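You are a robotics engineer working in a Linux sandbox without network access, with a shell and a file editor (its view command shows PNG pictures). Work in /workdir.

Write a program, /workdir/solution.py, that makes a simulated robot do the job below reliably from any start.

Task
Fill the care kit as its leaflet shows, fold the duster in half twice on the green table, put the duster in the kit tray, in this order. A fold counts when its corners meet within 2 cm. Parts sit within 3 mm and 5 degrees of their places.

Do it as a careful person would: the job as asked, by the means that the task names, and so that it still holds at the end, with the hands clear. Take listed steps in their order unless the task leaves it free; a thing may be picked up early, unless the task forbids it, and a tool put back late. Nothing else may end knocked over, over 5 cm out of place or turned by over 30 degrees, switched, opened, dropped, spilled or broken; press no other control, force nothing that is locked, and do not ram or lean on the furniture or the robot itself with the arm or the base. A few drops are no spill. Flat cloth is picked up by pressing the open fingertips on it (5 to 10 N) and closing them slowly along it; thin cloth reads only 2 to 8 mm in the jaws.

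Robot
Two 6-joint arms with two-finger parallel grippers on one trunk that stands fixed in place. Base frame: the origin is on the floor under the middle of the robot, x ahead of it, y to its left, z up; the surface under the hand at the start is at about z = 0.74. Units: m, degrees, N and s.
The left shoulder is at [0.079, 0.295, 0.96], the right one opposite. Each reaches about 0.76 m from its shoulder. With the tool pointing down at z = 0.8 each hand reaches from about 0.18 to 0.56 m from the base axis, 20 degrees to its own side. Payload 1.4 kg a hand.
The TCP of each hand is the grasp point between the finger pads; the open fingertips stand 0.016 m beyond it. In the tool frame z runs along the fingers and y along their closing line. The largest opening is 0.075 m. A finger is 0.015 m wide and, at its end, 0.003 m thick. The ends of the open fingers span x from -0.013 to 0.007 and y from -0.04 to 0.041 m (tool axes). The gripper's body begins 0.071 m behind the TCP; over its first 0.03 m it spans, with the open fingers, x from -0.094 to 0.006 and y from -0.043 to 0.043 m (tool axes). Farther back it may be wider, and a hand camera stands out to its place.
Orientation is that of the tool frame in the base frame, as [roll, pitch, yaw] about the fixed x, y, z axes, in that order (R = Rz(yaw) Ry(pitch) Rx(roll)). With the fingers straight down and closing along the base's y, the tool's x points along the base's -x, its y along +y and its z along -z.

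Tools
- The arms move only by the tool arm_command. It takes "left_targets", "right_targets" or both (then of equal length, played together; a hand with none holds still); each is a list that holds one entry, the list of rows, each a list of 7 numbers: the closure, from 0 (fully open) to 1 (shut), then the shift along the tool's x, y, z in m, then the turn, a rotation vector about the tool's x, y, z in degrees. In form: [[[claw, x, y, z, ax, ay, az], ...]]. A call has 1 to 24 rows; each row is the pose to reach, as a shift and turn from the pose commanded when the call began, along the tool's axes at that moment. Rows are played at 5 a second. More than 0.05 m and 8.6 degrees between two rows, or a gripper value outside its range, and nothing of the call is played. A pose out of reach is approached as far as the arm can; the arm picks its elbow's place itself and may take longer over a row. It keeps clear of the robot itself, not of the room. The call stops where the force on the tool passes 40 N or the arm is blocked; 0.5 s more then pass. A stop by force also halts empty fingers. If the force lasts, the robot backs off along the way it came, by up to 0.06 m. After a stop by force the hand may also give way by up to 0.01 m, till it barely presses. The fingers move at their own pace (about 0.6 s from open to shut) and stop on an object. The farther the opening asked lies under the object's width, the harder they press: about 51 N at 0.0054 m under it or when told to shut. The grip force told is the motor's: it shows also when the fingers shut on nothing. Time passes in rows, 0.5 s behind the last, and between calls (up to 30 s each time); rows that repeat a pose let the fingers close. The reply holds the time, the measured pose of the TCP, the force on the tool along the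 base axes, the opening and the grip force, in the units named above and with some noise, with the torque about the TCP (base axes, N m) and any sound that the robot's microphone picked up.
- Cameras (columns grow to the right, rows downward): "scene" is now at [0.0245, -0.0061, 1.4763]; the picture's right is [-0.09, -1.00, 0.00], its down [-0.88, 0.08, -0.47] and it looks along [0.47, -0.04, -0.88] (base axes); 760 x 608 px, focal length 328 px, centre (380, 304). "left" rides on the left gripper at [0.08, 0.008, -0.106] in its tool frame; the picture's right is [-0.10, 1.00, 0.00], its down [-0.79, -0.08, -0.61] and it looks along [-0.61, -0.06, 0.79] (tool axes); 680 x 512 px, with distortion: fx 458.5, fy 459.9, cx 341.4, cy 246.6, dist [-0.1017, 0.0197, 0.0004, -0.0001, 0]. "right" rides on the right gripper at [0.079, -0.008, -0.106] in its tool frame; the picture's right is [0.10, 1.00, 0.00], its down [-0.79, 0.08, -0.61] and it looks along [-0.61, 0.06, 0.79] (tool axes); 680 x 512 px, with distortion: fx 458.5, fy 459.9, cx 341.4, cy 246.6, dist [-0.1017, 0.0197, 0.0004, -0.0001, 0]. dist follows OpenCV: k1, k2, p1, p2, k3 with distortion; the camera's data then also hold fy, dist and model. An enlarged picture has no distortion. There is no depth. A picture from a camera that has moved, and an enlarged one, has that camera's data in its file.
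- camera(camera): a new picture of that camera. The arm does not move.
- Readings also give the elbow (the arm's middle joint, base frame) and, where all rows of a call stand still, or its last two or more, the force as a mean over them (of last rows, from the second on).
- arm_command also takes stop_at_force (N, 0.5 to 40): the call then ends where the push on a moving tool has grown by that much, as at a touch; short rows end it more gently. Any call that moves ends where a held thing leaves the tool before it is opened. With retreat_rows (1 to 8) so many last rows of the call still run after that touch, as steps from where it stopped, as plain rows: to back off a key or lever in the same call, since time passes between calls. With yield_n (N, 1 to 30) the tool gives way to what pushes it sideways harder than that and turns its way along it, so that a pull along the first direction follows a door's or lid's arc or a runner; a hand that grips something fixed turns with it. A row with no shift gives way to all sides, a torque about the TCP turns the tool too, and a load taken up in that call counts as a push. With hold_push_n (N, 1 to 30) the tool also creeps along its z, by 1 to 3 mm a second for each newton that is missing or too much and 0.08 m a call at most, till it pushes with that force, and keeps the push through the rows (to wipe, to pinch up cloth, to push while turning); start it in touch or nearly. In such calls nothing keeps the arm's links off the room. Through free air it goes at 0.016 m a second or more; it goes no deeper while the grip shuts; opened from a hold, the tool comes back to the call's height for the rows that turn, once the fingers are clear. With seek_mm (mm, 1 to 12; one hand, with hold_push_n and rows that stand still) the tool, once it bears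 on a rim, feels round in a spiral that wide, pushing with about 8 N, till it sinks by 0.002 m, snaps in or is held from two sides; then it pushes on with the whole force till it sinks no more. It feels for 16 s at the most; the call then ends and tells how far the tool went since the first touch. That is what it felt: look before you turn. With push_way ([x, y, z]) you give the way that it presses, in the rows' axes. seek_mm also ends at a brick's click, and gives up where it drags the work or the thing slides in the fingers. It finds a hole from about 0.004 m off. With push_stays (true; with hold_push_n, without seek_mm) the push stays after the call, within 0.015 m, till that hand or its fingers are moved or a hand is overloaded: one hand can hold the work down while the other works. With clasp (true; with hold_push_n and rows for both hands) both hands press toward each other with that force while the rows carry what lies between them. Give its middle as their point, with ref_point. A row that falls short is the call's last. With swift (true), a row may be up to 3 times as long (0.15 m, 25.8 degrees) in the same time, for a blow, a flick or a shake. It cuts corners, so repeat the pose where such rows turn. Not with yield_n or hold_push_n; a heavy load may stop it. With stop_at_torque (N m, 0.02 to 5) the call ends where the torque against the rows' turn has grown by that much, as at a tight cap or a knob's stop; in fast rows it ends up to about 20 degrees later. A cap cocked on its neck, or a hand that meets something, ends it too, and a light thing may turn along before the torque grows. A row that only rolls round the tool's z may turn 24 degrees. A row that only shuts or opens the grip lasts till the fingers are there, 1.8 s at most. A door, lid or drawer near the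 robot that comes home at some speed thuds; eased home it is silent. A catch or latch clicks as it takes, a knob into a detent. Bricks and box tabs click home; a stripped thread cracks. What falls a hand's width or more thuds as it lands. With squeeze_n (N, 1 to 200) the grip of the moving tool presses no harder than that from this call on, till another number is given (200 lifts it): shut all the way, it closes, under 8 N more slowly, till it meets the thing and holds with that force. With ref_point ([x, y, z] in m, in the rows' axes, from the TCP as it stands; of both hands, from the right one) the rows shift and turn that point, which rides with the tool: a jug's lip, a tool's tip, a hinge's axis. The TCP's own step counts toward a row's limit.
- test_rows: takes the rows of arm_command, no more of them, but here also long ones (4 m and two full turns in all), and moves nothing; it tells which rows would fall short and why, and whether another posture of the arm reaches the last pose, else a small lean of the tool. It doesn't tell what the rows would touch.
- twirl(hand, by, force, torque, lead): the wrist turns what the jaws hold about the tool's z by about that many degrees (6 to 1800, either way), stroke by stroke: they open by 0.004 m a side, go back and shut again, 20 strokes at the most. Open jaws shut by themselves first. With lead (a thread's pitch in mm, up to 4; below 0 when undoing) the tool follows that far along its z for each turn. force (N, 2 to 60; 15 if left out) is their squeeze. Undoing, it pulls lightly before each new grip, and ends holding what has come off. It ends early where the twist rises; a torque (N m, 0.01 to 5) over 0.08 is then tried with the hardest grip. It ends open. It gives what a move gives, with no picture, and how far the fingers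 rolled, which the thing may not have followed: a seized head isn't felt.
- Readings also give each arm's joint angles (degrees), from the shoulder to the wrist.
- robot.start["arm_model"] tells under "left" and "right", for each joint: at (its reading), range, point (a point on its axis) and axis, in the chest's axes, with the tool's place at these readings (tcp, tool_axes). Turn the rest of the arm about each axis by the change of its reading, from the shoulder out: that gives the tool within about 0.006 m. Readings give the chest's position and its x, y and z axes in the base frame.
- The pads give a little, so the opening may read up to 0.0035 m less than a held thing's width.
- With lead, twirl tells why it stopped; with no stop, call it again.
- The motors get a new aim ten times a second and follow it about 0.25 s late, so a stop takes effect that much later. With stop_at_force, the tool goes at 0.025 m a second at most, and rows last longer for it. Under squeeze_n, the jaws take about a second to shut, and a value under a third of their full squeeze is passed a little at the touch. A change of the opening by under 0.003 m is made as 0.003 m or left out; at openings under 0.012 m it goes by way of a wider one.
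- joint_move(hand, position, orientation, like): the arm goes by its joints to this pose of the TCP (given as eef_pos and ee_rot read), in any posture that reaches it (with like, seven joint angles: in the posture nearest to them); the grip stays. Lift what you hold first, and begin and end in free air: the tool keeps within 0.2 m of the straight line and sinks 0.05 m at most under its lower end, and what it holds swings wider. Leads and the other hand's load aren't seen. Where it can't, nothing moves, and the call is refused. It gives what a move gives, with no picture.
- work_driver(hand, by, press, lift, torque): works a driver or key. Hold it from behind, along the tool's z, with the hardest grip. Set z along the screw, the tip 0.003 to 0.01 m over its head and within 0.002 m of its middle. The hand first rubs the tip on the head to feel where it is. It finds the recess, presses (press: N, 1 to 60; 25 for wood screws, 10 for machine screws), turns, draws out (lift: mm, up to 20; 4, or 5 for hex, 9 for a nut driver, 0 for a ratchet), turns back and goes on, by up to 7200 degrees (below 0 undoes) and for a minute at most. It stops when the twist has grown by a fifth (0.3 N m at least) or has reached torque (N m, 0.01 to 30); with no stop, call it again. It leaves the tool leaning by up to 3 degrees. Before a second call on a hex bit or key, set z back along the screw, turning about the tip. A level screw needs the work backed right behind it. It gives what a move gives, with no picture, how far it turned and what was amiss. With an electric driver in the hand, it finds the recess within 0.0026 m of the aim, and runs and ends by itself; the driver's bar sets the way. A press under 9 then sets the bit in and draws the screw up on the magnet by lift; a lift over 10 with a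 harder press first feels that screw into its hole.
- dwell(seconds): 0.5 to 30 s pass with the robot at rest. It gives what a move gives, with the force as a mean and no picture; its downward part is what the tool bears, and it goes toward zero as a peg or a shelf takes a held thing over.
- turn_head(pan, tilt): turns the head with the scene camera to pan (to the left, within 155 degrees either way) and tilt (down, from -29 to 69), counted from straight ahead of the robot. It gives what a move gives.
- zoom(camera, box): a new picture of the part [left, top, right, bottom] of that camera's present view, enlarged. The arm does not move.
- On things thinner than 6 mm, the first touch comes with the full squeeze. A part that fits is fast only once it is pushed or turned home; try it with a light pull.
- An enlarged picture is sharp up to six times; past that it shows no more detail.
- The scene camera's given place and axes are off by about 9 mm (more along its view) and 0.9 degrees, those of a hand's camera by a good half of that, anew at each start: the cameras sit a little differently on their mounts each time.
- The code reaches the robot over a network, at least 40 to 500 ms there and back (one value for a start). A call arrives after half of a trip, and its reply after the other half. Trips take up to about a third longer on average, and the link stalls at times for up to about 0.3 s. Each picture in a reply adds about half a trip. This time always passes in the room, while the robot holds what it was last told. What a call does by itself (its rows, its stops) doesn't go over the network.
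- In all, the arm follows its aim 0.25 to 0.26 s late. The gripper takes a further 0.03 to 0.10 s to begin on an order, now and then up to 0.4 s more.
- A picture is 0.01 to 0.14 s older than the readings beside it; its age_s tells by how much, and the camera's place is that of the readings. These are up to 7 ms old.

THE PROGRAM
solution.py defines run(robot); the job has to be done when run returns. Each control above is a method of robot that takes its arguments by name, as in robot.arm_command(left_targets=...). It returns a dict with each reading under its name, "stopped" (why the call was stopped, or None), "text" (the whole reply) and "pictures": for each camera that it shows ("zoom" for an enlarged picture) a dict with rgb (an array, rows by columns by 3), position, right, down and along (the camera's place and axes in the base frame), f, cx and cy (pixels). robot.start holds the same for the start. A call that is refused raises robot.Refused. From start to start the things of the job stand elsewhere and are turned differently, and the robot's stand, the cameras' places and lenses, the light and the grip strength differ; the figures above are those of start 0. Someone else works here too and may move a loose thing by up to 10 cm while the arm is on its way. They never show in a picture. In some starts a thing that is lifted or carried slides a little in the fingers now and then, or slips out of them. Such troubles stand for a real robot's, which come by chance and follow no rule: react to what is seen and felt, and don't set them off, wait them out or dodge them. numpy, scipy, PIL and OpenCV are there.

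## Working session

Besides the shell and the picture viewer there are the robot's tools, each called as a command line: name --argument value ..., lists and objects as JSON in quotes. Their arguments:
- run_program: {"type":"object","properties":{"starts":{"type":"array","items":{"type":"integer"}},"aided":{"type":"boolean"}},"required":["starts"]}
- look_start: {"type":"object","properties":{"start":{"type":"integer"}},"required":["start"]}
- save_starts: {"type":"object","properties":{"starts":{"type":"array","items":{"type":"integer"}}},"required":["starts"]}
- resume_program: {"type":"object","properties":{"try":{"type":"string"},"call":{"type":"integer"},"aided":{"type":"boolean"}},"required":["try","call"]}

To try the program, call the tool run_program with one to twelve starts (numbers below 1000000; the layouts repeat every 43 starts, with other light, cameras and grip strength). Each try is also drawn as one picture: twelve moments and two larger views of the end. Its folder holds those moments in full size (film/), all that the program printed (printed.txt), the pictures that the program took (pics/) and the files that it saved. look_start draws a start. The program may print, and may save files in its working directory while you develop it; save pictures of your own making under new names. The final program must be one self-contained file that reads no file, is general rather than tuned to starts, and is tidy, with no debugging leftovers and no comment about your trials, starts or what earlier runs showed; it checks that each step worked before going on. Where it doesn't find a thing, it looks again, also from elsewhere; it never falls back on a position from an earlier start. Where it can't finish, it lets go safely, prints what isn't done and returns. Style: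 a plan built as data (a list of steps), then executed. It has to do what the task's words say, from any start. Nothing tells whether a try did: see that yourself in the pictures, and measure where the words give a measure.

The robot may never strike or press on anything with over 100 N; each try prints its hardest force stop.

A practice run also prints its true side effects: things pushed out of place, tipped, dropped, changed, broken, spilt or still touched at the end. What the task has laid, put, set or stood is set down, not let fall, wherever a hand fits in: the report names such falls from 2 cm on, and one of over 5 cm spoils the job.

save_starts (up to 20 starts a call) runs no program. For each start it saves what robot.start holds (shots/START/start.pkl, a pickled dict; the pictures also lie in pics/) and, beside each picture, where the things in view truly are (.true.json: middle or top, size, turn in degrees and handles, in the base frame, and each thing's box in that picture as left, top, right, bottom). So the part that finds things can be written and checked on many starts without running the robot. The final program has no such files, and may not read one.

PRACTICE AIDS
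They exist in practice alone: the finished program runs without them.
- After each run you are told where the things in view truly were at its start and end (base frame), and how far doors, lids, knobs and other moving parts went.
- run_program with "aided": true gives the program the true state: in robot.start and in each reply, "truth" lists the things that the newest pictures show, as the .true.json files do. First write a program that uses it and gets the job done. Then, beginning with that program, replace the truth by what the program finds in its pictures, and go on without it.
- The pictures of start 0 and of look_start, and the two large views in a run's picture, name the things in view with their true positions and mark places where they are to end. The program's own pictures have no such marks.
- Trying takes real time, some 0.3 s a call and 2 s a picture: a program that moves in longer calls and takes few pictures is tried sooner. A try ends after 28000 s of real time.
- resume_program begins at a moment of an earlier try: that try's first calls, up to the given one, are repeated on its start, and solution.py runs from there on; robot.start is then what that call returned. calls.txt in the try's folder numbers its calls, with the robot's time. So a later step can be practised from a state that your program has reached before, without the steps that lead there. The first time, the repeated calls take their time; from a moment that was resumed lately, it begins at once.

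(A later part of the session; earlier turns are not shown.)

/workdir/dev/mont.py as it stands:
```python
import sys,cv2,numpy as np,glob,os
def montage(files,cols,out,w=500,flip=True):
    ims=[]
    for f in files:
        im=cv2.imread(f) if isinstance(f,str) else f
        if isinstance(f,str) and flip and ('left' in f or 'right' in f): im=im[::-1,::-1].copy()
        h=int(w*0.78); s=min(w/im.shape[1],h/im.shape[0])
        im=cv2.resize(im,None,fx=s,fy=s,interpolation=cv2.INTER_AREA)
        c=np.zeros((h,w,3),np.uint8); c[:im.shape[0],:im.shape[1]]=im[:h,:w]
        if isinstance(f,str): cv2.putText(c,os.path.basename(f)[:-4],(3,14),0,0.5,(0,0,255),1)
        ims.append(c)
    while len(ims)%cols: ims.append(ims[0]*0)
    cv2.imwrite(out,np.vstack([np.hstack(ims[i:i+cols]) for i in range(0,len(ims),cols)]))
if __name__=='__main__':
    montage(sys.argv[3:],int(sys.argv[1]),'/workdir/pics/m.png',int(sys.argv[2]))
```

```bash
cd /workdir && cat dev/yg.py dev/yk.py dev/yl.py dev/yn.py dev/yp.py dev/y1.py dev/yi.py
```

```text
def cloth(c,tag,at=None,w=.25):
    T=shot(c,c.rim[0].mean(0) if at is None else at,w); t=[t for t in T if t['name']=='duster'][0]; C=to_map(c,t['own_corners']); c.top=round((t['top_z']-.74)*1e3)
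    open('tags.txt','a').write(f"{tag.replace(' ','_')} {c.robot.pics}\n")
    if tag[0]!='_': print(tag,(C*1e3-[0,0,740]).round().astype(int).tolist(),'top',c.top)
    return C
def ints(v): return str((np.asarray(v)*1e3).round().astype(int).tolist()).replace(' ','')
def state(c,tag,at,w=.15):
    D=cloth(c,'_'+tag,at,w); print(' ',tag,'top',c.top,'S',spread(D),ints((D-D.mean(0))[:,:2 if np.ptp(D[:,2])<.004 else 3])); return D
def spin(c,way=1,offset=15,r=.10,force=3,stretch=.002,rows=22,gy=.015):
    M,u,K=rect(c); u=u*np.sign(-u[1]*way); h=bearing(u); G=np.array([np.clip(.43,c.x0+.18,c.x0+.225),max(0.,c.table[1]+gy),TABLE_Z])
    def at(k): return {a:M+(G-M)*[min(1,1.5*k),np.clip(2*k-1,0,1),0]-way*a.side*dirv(h*(1-k)-offset*way)*(r+stretch*k) for a in c.arms}
    def path(k):
        P={}
        for a,p in at(k).items():
            head=.45*a.heading_to(p)-.55*90*a.side
            P[a]=next((q for q in (placing(TIP,p,attitude(head-(head-a.heading_to(p))*max(0,l-34)/14,l)) for l in range(22,45)) if a.reaches(q,.015)),placing(TIP,p,attitude(a.heading_to(p),44)))
        return P
    P=path(0); c.grip(c.arms,0)
    for a,p in P.items(): c.travel(a,p.shifted(UP*.03),height=.84)
    c.move({a:[p.shifted(UP*.006)] for a,p in P.items()},step=.01); pw=down(c,c.arms)
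    c.grip(list(P),0,7,hold_push_n=force,push_way=pw); dz={a:(a.pose.outward(TIP)-P[a].outward(TIP))[2] for a in P}
    W=[path(k) for k in np.linspace(0,1,rows+1)[1:]]; W+=W[-1:]*2
    c.play({a:[(a.aim(w[a].shifted(UP*dz[a])),0) for w in W] for a in P},limp=True,hold_push_n=force,push_way=pw)
    c.move({a:[a.pose.shifted(UP*.04)] for a in P},step=.01); clear(c,list(P))
    C=cloth(c,'_turned',G); print('spun',c.stopped,'GAPS',ints((C[3]-C[0])[:2]),ints((C[2]-C[1])[:2]),'angle',round(bearing(way*(C[1]+C[2]-C[0]-C[3])))); return C
def pinch(c,poses,ws,force):
    for a,p in poses.items(): c.grip([a],ws[a]); c.travel(a,p.shifted(-p.axes[:,2]*.04),height=.84)
    low={a:p.shifted(UP*.007) for a,p in poses.items()}
    c.move({a:[p] for a,p in low.items()},step=.01); c.settle(low); rows={}
    for a,w in ws.items():
        n=min(14,int(w/.0032)); rows[a]=[(a.reading,x) for x in [w]*(22-n)+list(np.linspace(w,0,n+1)[1:])+[0]*2]
    c.play(rows,limp=True,hold_push_n=force,push_way=down(c,list(poses)))
    print(' shut',[ints(a.pose.outward(TIP)-p.outward(TIP)) for a,p in poses.items()],[a.width for a in poses],c.stopped and c.stopped[:60]); return {a:a.pose.outward(TIP) for a in poses}
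def sloppy(c,C,wc=.037,wo=.075,force=9,ic=.022,io=.018,lean=29,drag=.04,tilt=30,z=.008,pull=.002):
    R,Lf=c.right,c.left; c.info=[]; c.survey_duster()
    n=unit(flat(C[0]+C[3]-C[1]-C[2])); u=np.cross(UP,n); M=at_height(C.mean(0)+u*.08,TABLE_Z); t0,t1=ends(c.rim,M,u,.035); t0+=io; t1-=ic; M=M+u*(t0+t1)/2; half=(t1-t0)/2
    got=pinch(c,level(c,M,u,half,lean),{Lf:wc,R:wo},force); D=cloth(c,'_pinched',M,.2); print(' gath',ints(abs((D-C)@n)))
    half=norm(got[R]-got[Lf])/2+pull; M=at_height((got[R]+got[Lf])/2,TABLE_Z)
    end=np.array([max(.36,c.x0+.07),M[1],TABLE_Z+z]); top=end+XX*(.165+drag)+UP*(.175-z)
    follow(c,[{a:a.pose.shifted(UP*.03) for a in c.arms},facing(c,(M+UP*.175)*.7+top*.3,u,half,lean,0),facing(c,top,Y,half,lean,12)],step=.02)
    follow(c,[facing(c,m,Y,half,lean,t) for m,t in (((top+end+XX*.02)/2-UP*drag*.2,tilt*.6),(end+XX*.02+UP*.006,tilt),(end,tilt))],step=.012)
    let_go(c,c.arms,-XX); clear(c,c.arms); return state(c,'sloppy',end+XX*.06)
def square(c):
    c.survey_duster(); K=duster_corners(c.rim); return at_height(K.mean(0),TABLE_Z),K
def twist(c,a,M,G,by,force=3):
    c.grip([a],WIDEST); n=int(max(abs(by)/5,norm(G-M)/.006,4))
    W=[leaning(a,TIP,M+(G-M)*k,by*(k-.5),most=44) for k in np.linspace(0,1,n+1)]
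    W=[leaning(a,TIP,M+(G-M)*k,by*(k-.5)+a.heading_to(M)-a.heading_to(M+(G-M)*k),most=44) for k in np.linspace(0,1,n+1)]
    c.travel(a,W[0].shifted(UP*.04),height=.84); c.move({a:[W[0].shifted(UP*.009)]},step=.008); pw=down(c,[a])
    c.grip([a],WIDEST,7,hold_push_n=force,push_way=pw); dz=(a.pose.outward(TIP)-M)[2]
    c.play({a:[(a.aim(w.shifted(UP*dz)),WIDEST) for w in W[1:]+W[-1:]*2]},limp=True,hold_push_n=force,push_way=pw)
    c.move({a:[a.pose.shifted(UP*.045)]},step=.01); c.park(a)
def near_edge(c):
    M,K=square(c); d=c.rim[0]-M; pts=c.rim[0][(d[:,0]<-.03)&(abs(d[:,1]+.01)<.05)]; k=np.polyfit(pts[:,1],pts[:,0],1); u=unit(np.array([k[0],1,0])); n=np.cross(u,UP)
    E=np.array([np.polyval(k,M[1]),M[1],TABLE_Z]); t0,t1=ends(c.rim,E+n*.02,u,.012); return E+u*t0,u,n,t1-t0,M
def rehang(c,C,reach=.026,w=.05,tilt=50,ib=.024,sep=.105,rise=.06,leans=(34,34),gap=.001,pinned=True,drag=.03,H=.172,pull=.001,again=True):
    R,Lf=c.right,c.left; O,u,n,L,M=near_edge(c); print('  edge',ints(O[:2]),round(bearing(u))-90,mm(L)); c.info=[]; half=sep/2; E=O+u*(ib+half)
    Q=pair(c,E+n*reach+UP*gap,u,half,leans,tilt,lower=w); G=pair(c,E+n*(reach+.002)+UP*.006,u,half,leans,c.info[-1][1])
    def enter(a,Q,G):
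        O=Q.shifted(-n*(reach+.014)); c.grip([a],w,limp=True); c.travel(a,O.shifted(UP*.04),height=.84)
        c.move({a:[O.shifted(UP*.003)]},step=.02,limp=True); c.settle({a:O},tries=2); peek(c,a,'at'+a.name[0],(130,60,550,376))
        c.move({a:[Q,Q]},step=.006,limp=True); print(' in',ints(a.pose.at-Q.at),c.stopped and c.stopped[:50]); peek(c,a,'in'+a.name[0],(130,60,550,376))
        shut_on(c,[a],{a:Q},{a:G},w); peek(c,a,'on'+a.name[0],(130,60,550,376))
    if pinned: pin(c,Lf,O+n*.04+u*.135,32,far=True)
    enter(R,Q[R],G[R])
    if pinned: lift(c,Lf,UP*.04+Y*.05)
    sag=.135-np.sqrt(.135**2-rise**2); c.move({R:[G[R].shifted(UP*rise/2+(u+n*.5)*sag/4),G[R].shifted(UP*rise+(u+n*.5)*sag)]},step=.01,limp=True); state(c,'ramp',M)
    enter(Lf,Q[Lf].shifted(u*sag*.25),G[Lf].shifted(u*sag*.25+UP*.006)); state(c,'held',M); print('  ',[a.width for a in c.arms],c.info)
    M=E+n*reach; half+=pull; P=lambda m,t:pair(c,m,Y,half,leans,t); k=XX
    def hang(M,end,tag,first):
        c.info=[]; top=at_height(end+k*(.145+drag),TABLE_Z+H)
        follow(c,[P(at_height(M+n*.015,first),40),P(at_height(M+n*.05,.84),25),P(at_height(M+n*.09,.74+H),8),P(top,8)],step=.015); c.call('dwell',seconds=.5)
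        state(c,'hang'+tag,top-UP*.08,.2)
        follow(c,[P((top+end+k*.02)/2-UP*drag*.2,27),P(end+k*.02+UP*.006,40),P(end,45)],step=.012); state(c,'laid'+tag,end+k*.06)
    end=np.array([max(.37,c.x0+.08),M[1],TABLE_Z+.008]); hang(M,end,'1',.74+rise)
    if again: hang(end,end,'2',.775)
    Q={a:a.pose for a in c.arms}; w=.036; O={a:p.shifted(p.axes[:,1]*np.sign(p.axes[2,1])*w*.42) for a,p in Q.items()}
    c.play({a:[(a.aim(Q[a].toward(O[a],s)),w*s) for s in(.25,.5,.75,1,1)] for a in Q},limp=True); state(c,'open',end+k*.06)
    c.move({a:[a.drawn_in(p.shifted(-XX*d+UP*e)) for d,e in((.02,.002),(.04,.006),(.05,.04))] for a,p in O.items()},step=.008,limp=True)
    clear(c,c.arms); return state(c,'END',end+k*.06)
def fold2(c,C,S={},**o):
    C=sloppy(c,C,**S); M,K=square(c); G=np.array([max(.44,c.x0+.14),M[1],TABLE_Z]); twist(c,c.left,M,G,92); C=state(c,'twisted',G)
    a=bearing(near_edge(c)[1])-90; print('  off by',round(a))
    if abs(a)>7: M,K=square(c); twist(c,c.left,M,G,-a*1.1); C=state(c,'twisted',G)
    rehang(c,C,**o)
def gather2(c,poses,w,force,step,inward,pause=.010,last=6,stride=.0034):
    arms=list(poses); c.grip(arms,w); tip=lambda a,x:np.arcsin(step.get(a,0)/max(x,.02)); ax=np.cross(inward,UP)
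    poses={a:p.turned_about(p.outward(TIP),turned(ax*tip(a,w))).shifted(UP*step.get(a,0)/2) for a,p in poses.items()}
    for a,p in poses.items():
        if norm(a.pose.at-p.at)>.08: c.travel(a,p.shifted(-p.axes[:,2]*.04),height=.84)
    low={a:p.shifted(UP*.007) for a,p in poses.items()}
    c.move({a:[p.shifted(UP*.015),p] for a,p in low.items()},step=.012); c.settle(low)
    ws=[w]*8+list(np.linspace(w,pause,int((w-pause)/stride)+1)[1:]); n=c.robot.n
    c.play({a:[(a.reading,x) for x in ws] for a in arms},limp=True,hold_push_n=force,push_way=down(c,arms)); s1=c.stopped; w1=[a.width for a in arms]
    c.play({a:[(a.reading,x) for x in [pause]*2+[0]*3] for a in arms},limp=True,hold_push_n=last,push_way=down(c,arms))
    print(' shut',[ints(a.pose.outward(TIP)-p.outward(TIP)) for a,p in poses.items()],mm(w1),[(mm(a.width),round(a.squeeze)) for a in arms],'calls',c.robot.n-n,s1 and s1[:50]); return {a:a.pose.outward(TIP) for a in arms}
def end_pinch(c,C,a0=-.004,w=.041,force=12,ia=.014,ic=.020,lean=30,st=.0005,sr=0.,tag='',**o):
    R,Lf=c.right,c.left; Cl,O,n,u=near_end(c); d=a0+w/2; c.info=[]
    ats={R:Cl+n*(d-.002)+u*ic,Lf:O+n*(d-.003)-u*ia}; M=(ats[R]+ats[Lf])/2; half=norm(ats[R]-ats[Lf])/2; v=unit(ats[Lf]-ats[R]); print(' before',ints((C[3]-C[0])[:2]),'near finger - B0',mm((ats[Lf]-C[0])@n-w/2),'slant',round(bearing(v)-bearing(u)))
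    got=gather2(c,level(c,M,v,half,lean),w,force,{Lf:st,R:sr},n,**o); half=norm(got[R]-got[Lf])/2; over,lost=overhang(c,n,u); note(c,'jaws'+tag)
    return at_height((got[R]+got[Lf])/2,TABLE_Z),u,half,over
def trial(c,C,P,tag,tilt=-25,wo=.04,lean=30):
    M,u,half,over=end_pinch(c,C,tag=tag,**P); n=np.cross(u,UP); F=lambda x,z,t:facing(c,M+n*x+UP*z,u,half+.001,lean,t)
    follow(c,[F(.003,.03,0),F(.055,.10,0)],step=.015); c.call('dwell',seconds=.5); peek(c,c.left,'up'+tag,(100,40,580,400))
    D=cloth(c,'_up'+tag,M+n*.1,.2); d=D[[0,3]]-c.left.pose.outward(TIP); ok=norm(d).max()<.03; print('  lifted','OK' if ok else 'LOST',ints(d),'far',ints((D-C)[[1,2]]@n),[(mm(a.width),round(a.squeeze)) for a in c.arms])
    Q=F(.008,.010,tilt); follow(c,[F(.025,.04,tilt*.6),F(.004,.014,tilt),Q],step=.012); t=c.info[-1][0]; sh=-(n*np.cos(np.radians(t))+UP*np.sin(np.radians(t)))*wo/2
    c.play({a:[(a.aim(p.shifted(sh*k)),wo*k) for k in (.15,.3,.5,.75,1,1,1)] for a,p in Q.items()},limp=True)
    c.move({a:[a.drawn_in(a.pose.shifted(UP*.04-XX*.005))] for a in c.arms},step=.008,limp=True); clear(c,c.arms)
    D=cloth(c,'_back'+tag,M+n*.14,.22); print('  back',ints((D-C)@n),'far pair',ints((D[2]-D[1])[:2]),'z',ints(D[[0,3],2]-.74)); return D
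def slay(c,C,P={},tilt=-25,zl=.014,wo=.04,pull=.001,lean=30,back=.029,raise_=.008,path=((-.01,.286,0),(.06,.275,10),(.13,.245,20),(.185,.195,28),(.2,.125,28))):
    M,u,half,over=end_pinch(c,C,**P); half+=pull; over-=.006; L=.288; c.info=[]; xf=max(.30,c.x0+.04); y=M[1]; up=unit(Y*2*half+UP*raise_)
    F=lambda x,z,t,y=y,u=up:facing(c,np.array([x,y,TABLE_Z+z]),u,half,lean,t)
    follow(c,[facing(c,M+UP*.03,u,half,lean,0),F(M[0]+.02,.15,0),F(M[0]+.06,.25,0),F(max(xf,.36),L+.025,0),F(xf-.03,L+.025,0)],step=.02); c.call('dwell',seconds=1)
    D=cloth(c,'_hang',np.array([xf,y,.85]),.25); print('  hang',ints(D-c.left.pose.outward(TIP)))
    follow(c,[F(xf+x,z,t) for x,z,t in path],step=.014); print('  plan',c.info[-5:])
    D=cloth(c,'_half',np.array([xf+.08,y,.74]),.2); B,T,K,ang=free_end(c,np.array([xf+.08,y,.74]))
    print('  half free',ints((D[[1,2]]-[xf,y+half+over,.74])[:,:2]),'seen-true',ints((B-D[1])[:2]),ints((T-D[2])[:2]),'closed',ints((K-B)[:2]),'ang',round(ang,1))
    E=(B+T)/2 if norm(B-T)>.005 else B+XX*.002
    n=dirv(np.clip(ang,-8,8)); v=np.cross(UP,n); T=E+n*back-v*(half+over)
    Q=F(T[0],zl,tilt,T[1],v); t=c.info[-1][0]
    follow(c,[F(T[0]+.1,.085,tilt*.5+8,(y+T[1])/2,unit(up+v)),F(T[0]+.02,zl+.018,tilt,T[1],v),Q],step=.012); c.settle(Q,.002,1)
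    mid=E+[.07,-.08,0]; D=state(c,'placed',mid); print('   tilt',t,'corner-tip',ints(D[[0,3]]-c.left.pose.outward(TIP)),'free moved',ints((D[[1,2]].mean(0)-E)[:2])); peek(c,c.left,'h1')
    cl=n*np.cos(np.radians(t))+UP*np.sin(np.radians(t)); sh=-cl*wo/2
    c.play({a:[(a.aim(p.shifted(sh*k)),wo*k) for k in (.15,.3,.5,.75,1,1,1)] for a,p in Q.items()},limp=True); peek(c,c.left,'h2')
    c.move({a:[a.drawn_in(a.pose.shifted(UP*.04-XX*.005))] for a in c.arms},step=.008,limp=True); clear(c,c.arms); return state(c,'END',mid)
def both(c,m,u,half,leans,tilt,spare=.012):
    best=None
    for t in sorted(np.arange(-45,46,3.),key=lambda t:abs(t-tilt)):
        P={a:hand(a,m+u*half*a.side,u,l,t) for a,l in zip(c.arms,leans)}; r=min(room(a,p) for a,p in P.items())
        if best is None or r>best[0]: best=r,t,P
        if r>spare: break
    c.info.append((round(best[1]),round(best[0]*1e3))); return best[2]
def lean_of(p): return np.degrees(np.arccos(-p.axes[2,2]))
def upright(c,a,at,u,lean):
    opts=[placing(TIP,at,attitude(bearing(-u*a.side)+t*a.side,l)) for _,l,t in sorted((l-lean+1.3*abs(t),l,t) for l in range(lean,36,3) for t in range(-20,36,5))]
    return next((p for p in opts if room(a,p)>.012),None) or max(opts,key=lambda p:room(a,p))
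def nip(c,poses,w,force,hover=.004):
    arms=list(poses); c.grip(arms,w,limp=True)
    for a,p in poses.items():
        if norm(a.pose.at-p.at)>.08: c.travel(a,p.shifted(-p.axes[:,2]*.04),height=.84)
    low={a:p.shifted(UP*hover) for a,p in poses.items()}
    c.move({a:[p.shifted(UP*.012),p] for a,p in low.items()},step=.01,limp=True); c.settle(low,.0007)
    off=lambda:[ints(a.pose.outward(TIP)-p.outward(TIP)) for a,p in poses.items()]; o0=off()
    c.grip(arms,w,7,hold_push_n=force,push_way=down(c,arms),limp=True); o1=off()
    if c.left in arms: peek(c,c.left,'on')
    ws=[w]*2+list(np.linspace(w,0,int(w/.0032)+1)[1:])+[0]*2
    c.play({a:[(a.reading,x) for x in ws] for a in arms},limp=True,hold_push_n=force,push_way=down(c,arms))
    print(' nip',o0,o1,off(),[(mm(a.width),round(a.squeeze)) for a in arms],c.stopped and c.stopped[:40]); return {a:a.pose.outward(TIP) for a in arms}
def pfold(c,C,who='L',delta=.008,s=.004,leans=(22,26),force=6,w=.037,ic=.022,back=0.,drag=.04,tilt=30,z=.008,pull=.001):
    R,Lf=c.right,c.left; c.info=[]; c.survey_duster()
    n=unit(flat(C[1]+C[2]-C[0]-C[3])); u=np.cross(UP,n); M=at_height((C[0]+C[1])/2-u*.08,TABLE_Z); t0,t1=ends(c.rim,M,u,.02)
    MT=M+n*((C[2]+C[3]-C[0]-C[1])@n/2); rel=lambda D:ints(np.c_[(D-C)@n,(D-C)@u]); print(' edge seen-true',mm(t1-.08))
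    if who=='L' and delta:
        nip(c,{Lf:upright(c,Lf,MT+u*(t1-.024),u,16)},.037,6); P=Lf.pose
        c.move({Lf:[P.shifted(UP*.005),P.shifted(UP*.005-u*delta),P.shifted(UP*.003-u*delta)]},step=.004,limp=True)
        c.grip([Lf],.04,6,limp=True); lift(c,Lf,UP*.04); c.park(Lf); D=cloth(c,'_shifted',M,.2); print('  shifted',rel(D)); c.survey_duster(); t0,t1=ends(c.rim,M,u,.02)
    PR=upright(c,R,MT+u*(t0+ic),u,leans[1]); PL=upright(c,Lf,M+u*(t1-s),u,leans[0]); leans=lean_of(PL),lean_of(PR)
    if who=='R':
        nip(c,{R:PR},.037,6); P=R.pose; c.move({R:[P.shifted(UP*.004),P.shifted(UP*.004-u*delta)]},step=.004,limp=True)
        D=cloth(c,'_shifted',M,.2); print('  shifted',rel(D)); c.survey_duster(); d=c.rim[0]-M; t1=(d@u)[abs(d@n)<.02].max()
        nip(c,{Lf:upright(c,Lf,M+u*(t1-s),u,round(leans[0]))},w,force)
        if back: c.move({R:[R.pose.shifted(u*back)]},step=.004,limp=True)
    else: nip(c,{Lf:PL,R:PR},w,force)
    got={a:a.pose.outward(TIP) for a in c.arms}; peek(c,Lf,'jaws'); D=cloth(c,'_pinched',M,.2); print('  pinched',rel(D),'leans',np.round(leans))
< truncated lines 165-170 >
...p+end+XX*.02)/2-UP*dr*.2,tilt*.6),(end+XX*.02+UP*.006,tilt),(end,tilt))],step=.012); state(c,'laid'+tag,end+XX*.07)
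        first=[F(end+UP*.03+XX*.005,15)]; M=at_height(end+XX*.08,TABLE_Z); u=Y
    let_go(c,c.arms,-XX); clear(c,c.arms); return state(c,'END',end+XX*.07)
def spin(c,way=1,offset=15,r=.10,force=3,stretch=.002,rows=22,gy=.015):
    M,u,K=rect(c); u=u*np.sign(-u[1]*way); h=bearing(u); G=np.array([np.clip(.47,c.x0+.2,c.x0+.232),max(0.,c.table[1]+gy),TABLE_Z])
    def at(k): return {a:M+(G-M)*[min(1,1.5*k),np.clip(2*k-1,0,1),0]-way*a.side*dirv(h*(1-k)-offset*way)*(r+stretch*k) for a in c.arms}
    def path(k):
        P={}
        for a,p in at(k).items():
            head=.45*a.heading_to(p)-.55*90*a.side
            P[a]=next((q for q in (placing(TIP,p,attitude(head-(head-a.heading_to(p))*max(0,l-34)/14,l)) for l in range(22,45)) if a.reaches(q,.015)),placing(TIP,p,attitude(a.heading_to(p),44)))
        return P
    P=path(0); c.grip(c.arms,0)
    for a,p in P.items(): c.travel(a,p.shifted(UP*.03),height=.84)
    c.move({a:[p.shifted(UP*.006)] for a,p in P.items()},step=.01); pw=down(c,c.arms)
    c.grip(list(P),0,7,hold_push_n=force,push_way=pw); dz={a:(a.pose.outward(TIP)-P[a].outward(TIP))[2] for a in P}
    W=[path(k) for k in np.linspace(0,1,rows+1)[1:]]; W+=W[-1:]*2
    c.play({a:[(a.aim(w[a].shifted(UP*dz[a])),0) for w in W] for a in P},limp=True,hold_push_n=force,push_way=pw)
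    c.move({a:[a.pose.shifted(UP*.04)] for a in P},step=.01); clear(c,list(P))
    C=cloth(c,'_turned',G); print('spun',c.stopped,'GAPS',ints((C[3]-C[0])[:2]),ints((C[2]-C[1])[:2]),'angle',round(bearing(way*(C[1]+C[2]-C[0]-C[3])))); return C
def arch(c,P,w0,w1,force):
    arms=list(P); c.grip(arms,w0)
    for a,p in P.items(): c.travel(a,p.shifted(-p.axes[:,2]*.04),height=.84)
    low={a:p.shifted(UP*.006) for a,p in P.items()}
    c.move({a:[p] for a,p in low.items()},step=.01); c.settle(low)
    ws=[w0]*7+np.repeat(np.linspace(w0,w1,9)[1:],2).tolist()+[w1]
    c.play({a:[(a.reading,x) for x in ws] for a in arms},limp=True,hold_push_n=force,push_way=down(c,arms))
    print(' arch',[ints(a.pose.outward(TIP)-p.outward(TIP)) for a,p in P.items()],c.stopped and c.stopped[:60]); return np.mean([a.pose.outward(TIP) for a in arms],0)
def lower_tip(A,w): return np.array([.0015,-np.sign(A[2,1])*(w/2+.0035),.016])
def spatula(a,at,u,theta,w):
    A=edge_axes(-u*a.side,theta,-XX); return placing(lower_tip(A,w),at,A)
BOX=(130,60,550,376)
def face_grip(c,C,D=.09,th=(65,48),w=(.056,.05),depth=(.024,.026),gap=.002,ia=.017,stroke=.028,force=9,shut=(53,48)):
    R,Lf=c.right,c.left; c.info=[]; Cl,O,n,u=near_end(c); rel=lambda E:ints(np.c_[(E-C)@n,(E-C)@u][[0,3,1,2]])
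    M=(Cl+O)/2+n*D; t0,t1=ends(c.rim,M,u,.03); M=M+u*(t0+t1)/2; half=(t1-t0)/2
    got=arch(c,level(c,M,u,half-.019,26),.075,.075-stroke,force); M=M+n*((got-M)@n)
    c.move({a:[a.pose.shifted(UP*.012),a.pose.shifted(UP*.05+u*a.side*.03)] for a in c.arms},step=.008,limp=True)
    th,w,depth,shut=(dict(zip(c.arms,v)) for v in(th,w,depth,shut))
    P=lambda a,x,d,z=gap:spatula(a,M+n*x+u*a.side*(half-d)+UP*z,u,th[a],w[a])
    for a in c.arms: c.grip([a],w[a],limp=True)
    O={a:P(a,0,-.014) for a in c.arms}
    c.move({a:[P(a,0,-.025,.04),P(a,0,-.014,.006)] for a in c.arms},step=.02,limp=True); c.settle(O,tries=2); print(' room',[round(room(a,P(a,-D+.03,depth[a]))*1e3) for a in c.arms],c.stopped)
    E=cloth(c,'_arched',M,.2); print('  arched',rel(E),'top',c.top); peek(c,Lf,'mouth',BOX)
    c.move({a:[P(a,0,depth[a])]*2 for a in c.arms},step=.006,limp=True); E=cloth(c,'_in',M,.2); print('  in',rel(E),[ints(a.pose.at-P(a,0,depth[a]).at) for a in c.arms],c.stopped); peek(c,Lf,'inl',BOX); peek(c,R,'inr',BOX)
    x=0
    for k in range(4):
        goal=(max((E[[0,3]]-M)@n)+ia-.003)
        if k and abs(goal-x)<.003: break
        x=goal if k else goal+.012
        c.move({a:[P(a,x,depth[a])]*2 for a in c.arms},step=.006,limp=True); E=cloth(c,'_trace',M,.2); print('  trace',mm(x),rel(E),'z',ints(E[[0,3],2]-.74),c.stopped); peek(c,Lf,f'tr{k}',BOX)
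    S=lambda a,k:spatula(a,M+n*x+u*a.side*(half-depth[a])+UP*(gap+.002*k),u,th[a]+(shut[a]-th[a])*k,w[a]*(1-k))
    c.play({a:[(a.aim(S(a,k)),w[a]*(1-k)) for k in [.15,.3,.45,.6,.75,1,1,1,1]] for a in c.arms},limp=True)
    E=cloth(c,'_clamped',M,.2); tip=Lf.pose.outward(CLAMP); print('  clamped',rel(E),'corner-tip',ints(Lf.pose.inward(E[[0,3]])-CLAMP),[(mm(a.width),round(a.squeeze)) for a in c.arms]); peek(c,Lf,'cl',BOX); peek(c,R,'cr',BOX)
    return n,u,E
def fflip(c,C,G={},lean=40,tilt=-22,zl=.022,ahead=-.012,wo=.03,sweep=.03,side=.018,F=.47):
    R,Lf=c.right,c.left; n,u,E=face_grip(c,C,**G); got={a:a.pose.outward(CLAMP) for a in c.arms}; A0={a:a.pose.axes for a in c.arms}; c.info=[]
    half=norm(flat(got[Lf]-got[R]))/2+.001; M=at_height((got[Lf]+got[R])/2,TABLE_Z); F=max(c.x0+.2,F); B=np.array([F-.178,M[1],TABLE_Z+.175])
    def P(m,u,k,l,t):
        Q={}
        for a in c.arms:
            opts=[placing(CLAMP,m+u*half*a.side,Pose(m,A0[a]).toward(Pose(m,turned(-u*np.radians(tt))@attitude(bearing(-u*a.side),ll)),k).axes) for _,ll,tt in sorted((abs(ll-l)+abs(tt-t),ll,tt) for ll in range(l-20,l+1,4) for tt in range(t,t+41,4))]
            Q[a]=next((q for q in opts if clearance(c,a,q,0)>0),None) or max(opts,key=lambda q:clearance(c,a,q,0)); c.info.append(round(lean_of(Q[a])))
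        return Q
    follow(c,[P(M+UP*.03,u,.1,55,0),P(M*.6+B*.4+UP*.01,u,.5,55,10),P(B,Y,1,55,15)],step=.015)
    D=cloth(c,'_dragged',B+[.18,0,-.17],.18); print('  dragged far',ints((D[2]-D[1])[:2]),'held',ints(Lf.pose.inward(D[[0,3]])-CLAMP)); peek(c,Lf,'up',BOX)
    far=at_height(D[[1,2]].mean(0),TABLE_Z); n=unit(flat(far-B)-Y*(half+side)); u=np.cross(UP,n); E=far-u*(half+side)+n*ahead; mid=E-n*.03
    Q=P(E+UP*zl,u,1,lean,tilt); follow(c,[P(E-n*.12+UP*.145,u,1,55,0),P(E-n*.075+UP*.09,u,1,55,tilt+8),P(E-n*.035+UP*.045,u,1,lean+5,tilt),Q],step=.012); c.settle(Q,.002,1)
    print('  plan',c.info,[round(np.degrees(np.arcsin(abs(a.pose.axes[2,1])))) for a in c.arms]); state(c,'laid',mid); peek(c,Lf,'h1',BOX)
    c.grip(c.arms,wo,5,limp=True); state(c,'open',mid); peek(c,Lf,'h2',BOX)
    c.move({a:[a.drawn_in(a.pose.shifted(n*sweep*f+UP*z+u*a.side*o)) for f,z,o in((1,.002,0),(1.3,.04,.01))] for a in c.arms},step=.008,limp=True)
    clear(c,c.arms); return state(c,'END',mid)
def blade(a,at,heading,theta,w,cam=-XX):
    A=edge_axes(dirv(heading),theta,cam); return placing(lower_tip(A,w),at,A)
def over(a,u,lean,tilt):
    """Facing attitude with the camera up."""
    return turned(-u*np.radians(tilt))@attitude(bearing(-u*a.side),lean)@np.diag([-1.,-1,1])
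def side_grip(c,C,D=.075,th=60,w=.05,depth=.025,gap=.002,ia=.02,stroke=.03,force=9,shut=53,h0=15,h1=25,more=.004,both=False):
    R,Lf=c.right,c.left; c.info=[]; Cl,O,n,u=near_end(c); rel=lambda E:ints(np.c_[(E-C)@n,(E-C)@u][[0,3,1,2]])
    M=(Cl+O)/2+n*D; t0,t1=ends(c.rim,M,u,.03); M=M+u*(t0+t1)/2; half=(t1-t0)/2; L=level(c,M,u,half-.021,26 if both else 16)
    got=arch(c,L if both else {Lf:L[Lf]},.075,.075-stroke,force); M=M+n*((got-M)@n); E0=M+u*half
    c.move({a:[a.pose.shifted(UP*.012),a.pose.shifted(UP*.05+u*a.side*.03)] for a in(c.arms if both else [Lf])},step=.008,limp=True)
    P=lambda x,d,z=gap,h=h0,t=th,w=w:blade(Lf,E0+n*x-u*d+UP*z,bearing(-u)+h,t,w); c.grip([Lf],w,limp=True)
    c.move({Lf:[P(0,-.025,.04),P(0,-.014,.006)]},step=.02,limp=True); c.settle({Lf:P(0,-.014)},tries=2)
    pin(c,R,E0+n*.085-u*.06,30,far=True); print(' room',round(room(Lf,P(-D+.01,depth,h=h1))*1e3),c.stopped)
    E=cloth(c,'_arched',M,.2); print('  arched',rel(E),'top',c.top); peek(c,Lf,'mouth',BOX)
    c.move({Lf:[P(0,depth)]*2},step=.006,limp=True); E=cloth(c,'_in',M,.2); print('  in',rel(E),ints(Lf.pose.at-P(0,depth).at),c.stopped); peek(c,Lf,'inl',BOX)
    x=0
    for k in range(4):
        goal=(max((E[[0,3]]-M)@n)+ia)
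        if k and goal>x-.003: break
        x=goal
        c.move({Lf:[P(x,depth+more,h=h1)]*2},step=.005,limp=True); E=cloth(c,'_trace',M,.2); print('  trace',mm(x+D),rel(E),'z',ints(E[[0,3],2]-.74),c.stopped); peek(c,Lf,f'tr{k}',BOX)
    c.play({Lf:[(Lf.aim(P(x,depth+more,gap+.002*k,h1,th+(shut-th)*k,w*(1-k))),w*(1-k)) for k in [.15,.3,.45,.6,.75,1,1,1,1]]},limp=True)
    lift(c,R,UP*.04); c.park(R)
    E=cloth(c,'_clamped',M,.2); tip=Lf.pose.outward(TIP); print('  clamped',rel(E),'corner-tip',ints(np.c_[(E-tip)@n,(E-tip)@u,(E-tip)@UP][[0,3]]),mm(Lf.width),round(Lf.squeeze)); peek(c,Lf,'cl',BOX)
    return n,u,E
def gflip(c,C,G={},lean=36,rlean=28,tilt=-25,zl=.022,back=.014,wo=.03,sweep=.03,F=.47,rd=.024,pull=.001):
    R,Lf=c.right,c.left; n,u,D=side_grip(c,C,**G); c.info=[]; rel=lambda E:ints(np.c_[(E-C)@n,(E-C)@u][[0,3,1,2]]); E=at_height(Lf.pose.outward(TIP),TABLE_Z)
    rim=duster_rim(c.from_head(E+n*.08-u*.03,.2))[0]; note(c,'rim'); K=rim[(rim@(-n-u)).argmax()]; K[2]=TABLE_Z; print('  closed corner from left tip',mm((K-E)@n),mm((K-E)@u))
    nip(c,{R:upright(c,R,K+n*rd+u*.02,u,rlean)},.037,6); D=cloth(c,'_both',E+n*.1,.2); print('  both',rel(D))
    got={a:a.pose.outward(TIP) for a in c.arms}; A0={a:a.pose.axes for a in c.arms}; half=(got[Lf]-got[R])@u/2+pull; M=at_height((got[Lf]+got[R])/2,TABLE_Z)
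    side=((D[[0,3]]-got[Lf])@u).mean(); print('  half',mm(half),'skew',mm((got[Lf]-got[R])@n)); F=max(c.x0+.2,F); B=np.array([F-.178,M[1],TABLE_Z+.17])
    def P(m,u,k,l,t):
        Q={}
        for a in c.arms:
            if a is Lf: opts=[Pose(m,A0[a]).toward(Pose(m,over(a,u,ll,tt)),k).axes for _,ll,tt in sorted((abs(ll-l)+abs(tt-t),ll,tt) for ll in range(l-20,l+1,4) for tt in range(t-20,t+41,4))]
            else: opts=[hand(a,m,u,rlean,tt).axes for tt in sorted(range(t-20,t+41,3),key=lambda tt:abs(tt-t))]
            opts=[placing(TIP,m+u*half*a.side-UP*(a is R)*.008*(m[2]<.78)*k,A) for A in opts]
            Q[a]=next((q for q in opts if clearance(c,a,q,0)>0),None) or max(opts,key=lambda q:clearance(c,a,q,0))
        c.info.append((round(lean_of(Q[Lf])),*(round(np.degrees(np.arctan2(q.axes[0,2],-q.axes[2,2]))) for q in Q.values()))); return Q
    follow(c,[P(M+UP*.03,u,.1,55,5),P(M*.6+B*.4+UP*.01,u,.55,55,10),P(B,Y,1,55,10)],step=.015)
    D=cloth(c,'_dragged',B+[.18,0,-.17],.18); print('  dragged far',ints((D[2]-D[1])[:2]),'at',mm(D[1,0]),'held',ints(D[[0,3]]-Lf.pose.outward(TIP))); peek(c,Lf,'up',BOX)
    far=at_height(D[[1,2]].mean(0),TABLE_Z); n=unit(flat(far-B)-Y*(half+side)); u=np.cross(UP,n); E=far-u*(half+side)-n*back; mid=E-n*.03
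    Q=P(E+UP*zl,u,1,lean,tilt); follow(c,[P(E-n*.12+UP*.14,u,1,55,0),P(E-n*.075+UP*.085,u,1,50,tilt+8),P(E-n*.035+UP*.042,u,1,lean+4,tilt),Q],step=.012); c.settle(Q,.002,1)
    print('  plan',c.info); state(c,'laid',mid); peek(c,Lf,'h1',BOX)
    if sweep:
        c.grip([R],.045,6,limp=True); c.move({R:[R.drawn_in(R.pose.shifted(n*sweep*f+UP*z)) for f,z in((1,.002),(1.3,.04))]},step=.008,limp=True); state(c,'swept',mid); arms=[Lf]
    else: arms=c.arms
    c.grip(arms,wo,5,limp=True); state(c,'open',mid); peek(c,Lf,'h2',BOX)
    c.move({a:[a.drawn_in(a.pose.shifted(n*x+UP*z)) for x,z in((.025,.002),(.035,.04))] for a in arms},step=.008,limp=True)
    clear(c,c.arms); return state(c,'END',mid)
def experiment(robot):
    c,s=ready(robot); fold1(c); C=spin(c,1)
    P={0:dict(G=dict(h0=0,h1=0)),8:dict(G=dict(h0=0,h1=10,both=True,th=55,w=.045),sweep=0),10:dict(G=dict(h0=15,h1=25)),14:dict(G=dict(h0=20,h1=35,th=65,w=.056),sweep=0),28:dict(G=dict(h0=10,h1=10,D=.09,th=68,w=.065,depth=.03)),29:dict(G=dict(h0=10,h1=30,both=True,D=.065))}[s]; print('VAR',P)
    gflip(c,C,**P)
def free_end(c,at):
    P=duster_rim(c.from_head(at,.2))[0]; note(c,'fe'); P=P[P[:,0]<P[:,0].min()+.11]
    B=P[(P@dirv(148)).argmax()]; Q=P[norm(P-B)<.03]; T=Q[(Q@dirv(107)).argmax()]; K=P[(P@dirv(225)).argmax()]
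    side=P[(P[:,1]>B[1]-.04)&(P[:,0]>T[0]+.01)&(P[:,0]<T[0]+.085)]; slope=np.polyfit(side[:,0],side[:,1],1)[0]
    return B,T,K,np.degrees(np.arctan(slope))
def overhang(c,n,u):
    a=c.left; v=c.from_hand(a,(170,90,510,345)); note(c,'jaws'); v=v.placed(*a.camera(v,a.bias)); tip=a.pose.outward(TIP)
    px=np.argwhere(cv2.erode((yellowness(v)>.5).astype(np.uint8),np.ones((3,3))))[:,::-1]; d=v.on_plane(px,tip[2]+.002)-tip; along,out=d@n,d@u
    jaw=(along>-.006)&(along<.012); lost=((along<-.009)&(out>-.012)).sum()
    return (np.percentile(out[jaw],99.5) if jaw.sum()>20 else 0.),int(lost)
def end_pinch(c,C,a0=-.004,w=.041,force=12,ia=.015,ic=.022,lean=30,out=.004,st=.0005,sr=0.):
    R,Lf=c.right,c.left; Cl,O,n,u=near_end(c); d=a0+w/2; c.info=[]
    ats={R:Cl+n*(d-.002)+u*ic,Lf:O+n*(d-.003)-u*ia}; M=(ats[R]+ats[Lf])/2; half=norm(ats[R]-ats[Lf])/2; v=unit(ats[Lf]-ats[R])
    got=gather(c,level(c,M,v,half,lean),w,force,out,u,{Lf:st,R:sr},n); half=norm(got[R]-got[Lf])/2; over,lost=overhang(c,n,u)
    D=cloth(c,'_pinched',M+n*.1,.22); print(' gath',ints((D-C)@n),'half',mm(half),'over',mm(over),'true',ints((D[[0,3]]-got[Lf])@u),'lost',lost,'skew',mm((got[Lf]-got[R])@n)); assert .001<min(a.width for a in c.arms)<.012
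    return at_height((got[R]+got[Lf])/2,TABLE_Z),u,half,over
def slay(c,C,P={},drag=.035,tilt=-25,zl=.010,wo=.04,more=.015,pull=.001,lean=30,back=.029,raise_=0.,high=.02):
    M,u,half,over=end_pinch(c,C,**P); half+=pull; L=.288; c.info=[]; xf=max(.30,c.x0+.04); y=M[1]; up=unit(Y*2*half+UP*raise_)
    F=lambda x,z,t,y=y,u=up:facing(c,np.array([x,y,TABLE_Z+z]),u,half,lean,t)
    follow(c,[facing(c,M+UP*.03,u,half,lean,0),F(M[0]+.02,.15,0),F(M[0]+.06,.25,0),F(max(xf,.36),L+high+.005,0),F(xf-drag,L+high+.005,0)],step=.02); c.call('dwell',seconds=1)
    D=cloth(c,'_hang',np.array([xf,y,.85]),.25); print('  hang',ints(D-c.left.pose.outward(TIP)))
    run=.16+more
    follow(c,[F(xf-drag*.6,L+.002,0),F(xf+.03,L-.03,5),F(xf+run*.6,L-run*.6,12),F(xf+run+.012,L-run+.005,20)],step=.012)
    D=cloth(c,'_half',np.array([xf+.08,y,.74]),.2); B,T,K,ang=free_end(c,np.array([xf+.08,y,.74]))
    print('  half free',ints((D[[1,2]]-[xf,y+half+over,.74])[:,:2]),'seen-true',ints((B-D[1])[:2]),ints((T-D[2])[:2]),'closed',ints((K-B)[:2]),'ang',round(ang,1))
    E=(B+T)/2 if norm(B-T)>.005 else B+XX*.006
    n=dirv(np.clip(ang,-8,8)); v=np.cross(UP,n); T=E+n*back-v*(half+over)
    Q=F(T[0],zl,tilt,T[1],v); t=c.info[-1][0]
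    follow(c,[F((xf+run+T[0])/2+.01,(L-run)*.6,tilt*.5+8,(y+T[1])/2,unit(up+v)),F(T[0]+.02,zl+.018,tilt,T[1],v),Q],step=.012); c.settle(Q,.002,1)
    mid=E+[.07,-.08,0]; D=state(c,'placed',mid); print('   tilt',t,'corner-tip',ints(D[[0,3]]-c.left.pose.outward(TIP)),'free moved',ints((D[[1,2]].mean(0)-E)[:2])); peek(c,c.left,'h1')
    cl=n*np.cos(np.radians(t))+UP*np.sin(np.radians(t)); sh=-cl*wo/2
    c.play({a:[(a.aim(p.shifted(sh*k)),wo*k) for k in (.15,.3,.5,.75,1,1,1)] for a,p in Q.items()},limp=True); peek(c,c.left,'h2')
    c.move({a:[a.drawn_in(a.pose.shifted(UP*.04-XX*.005))] for a in c.arms},step=.008,limp=True); clear(c,c.arms); return state(c,'END',mid)
```

```bash
cd /workdir && python3 dev/pick.py 056 "0 8 28" 400 inl tr0 cl _both _END; cat dev/pick.py
```

```text
import sys,re,os
# pick.py RUN "starts" tags...  -> montage of the head zooms logged with these tags (+N: Nth picture after)
run,starts=sys.argv[1],sys.argv[2].split(); out=[]
for s in starts:
    d=f'/workdir/runs/{run}_start{s}'; idx=dict(l.split()[:2] for l in open(d+'/tags.txt')) if os.path.exists(d+'/tags.txt') else {}
    P=sorted(f for f in os.listdir(d+'/pics') if f.endswith('.png'))
    for t in sys.argv[4:]:
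        m=re.match(r'(.*?)([+-]\d+)?$',t); n=idx.get(m[1])
        if n is None: out.append(f'{d}/pics/000_scene.png'); continue
        k=int(n)+2; out.append(f'{d}/pics/'+P[min(len(P)-1,k+int(m[2] or 0))])
os.system(f'python3 /workdir/dev/mont.py {len(sys.argv)-4} {sys.argv[3]} '+' '.join(out))
```

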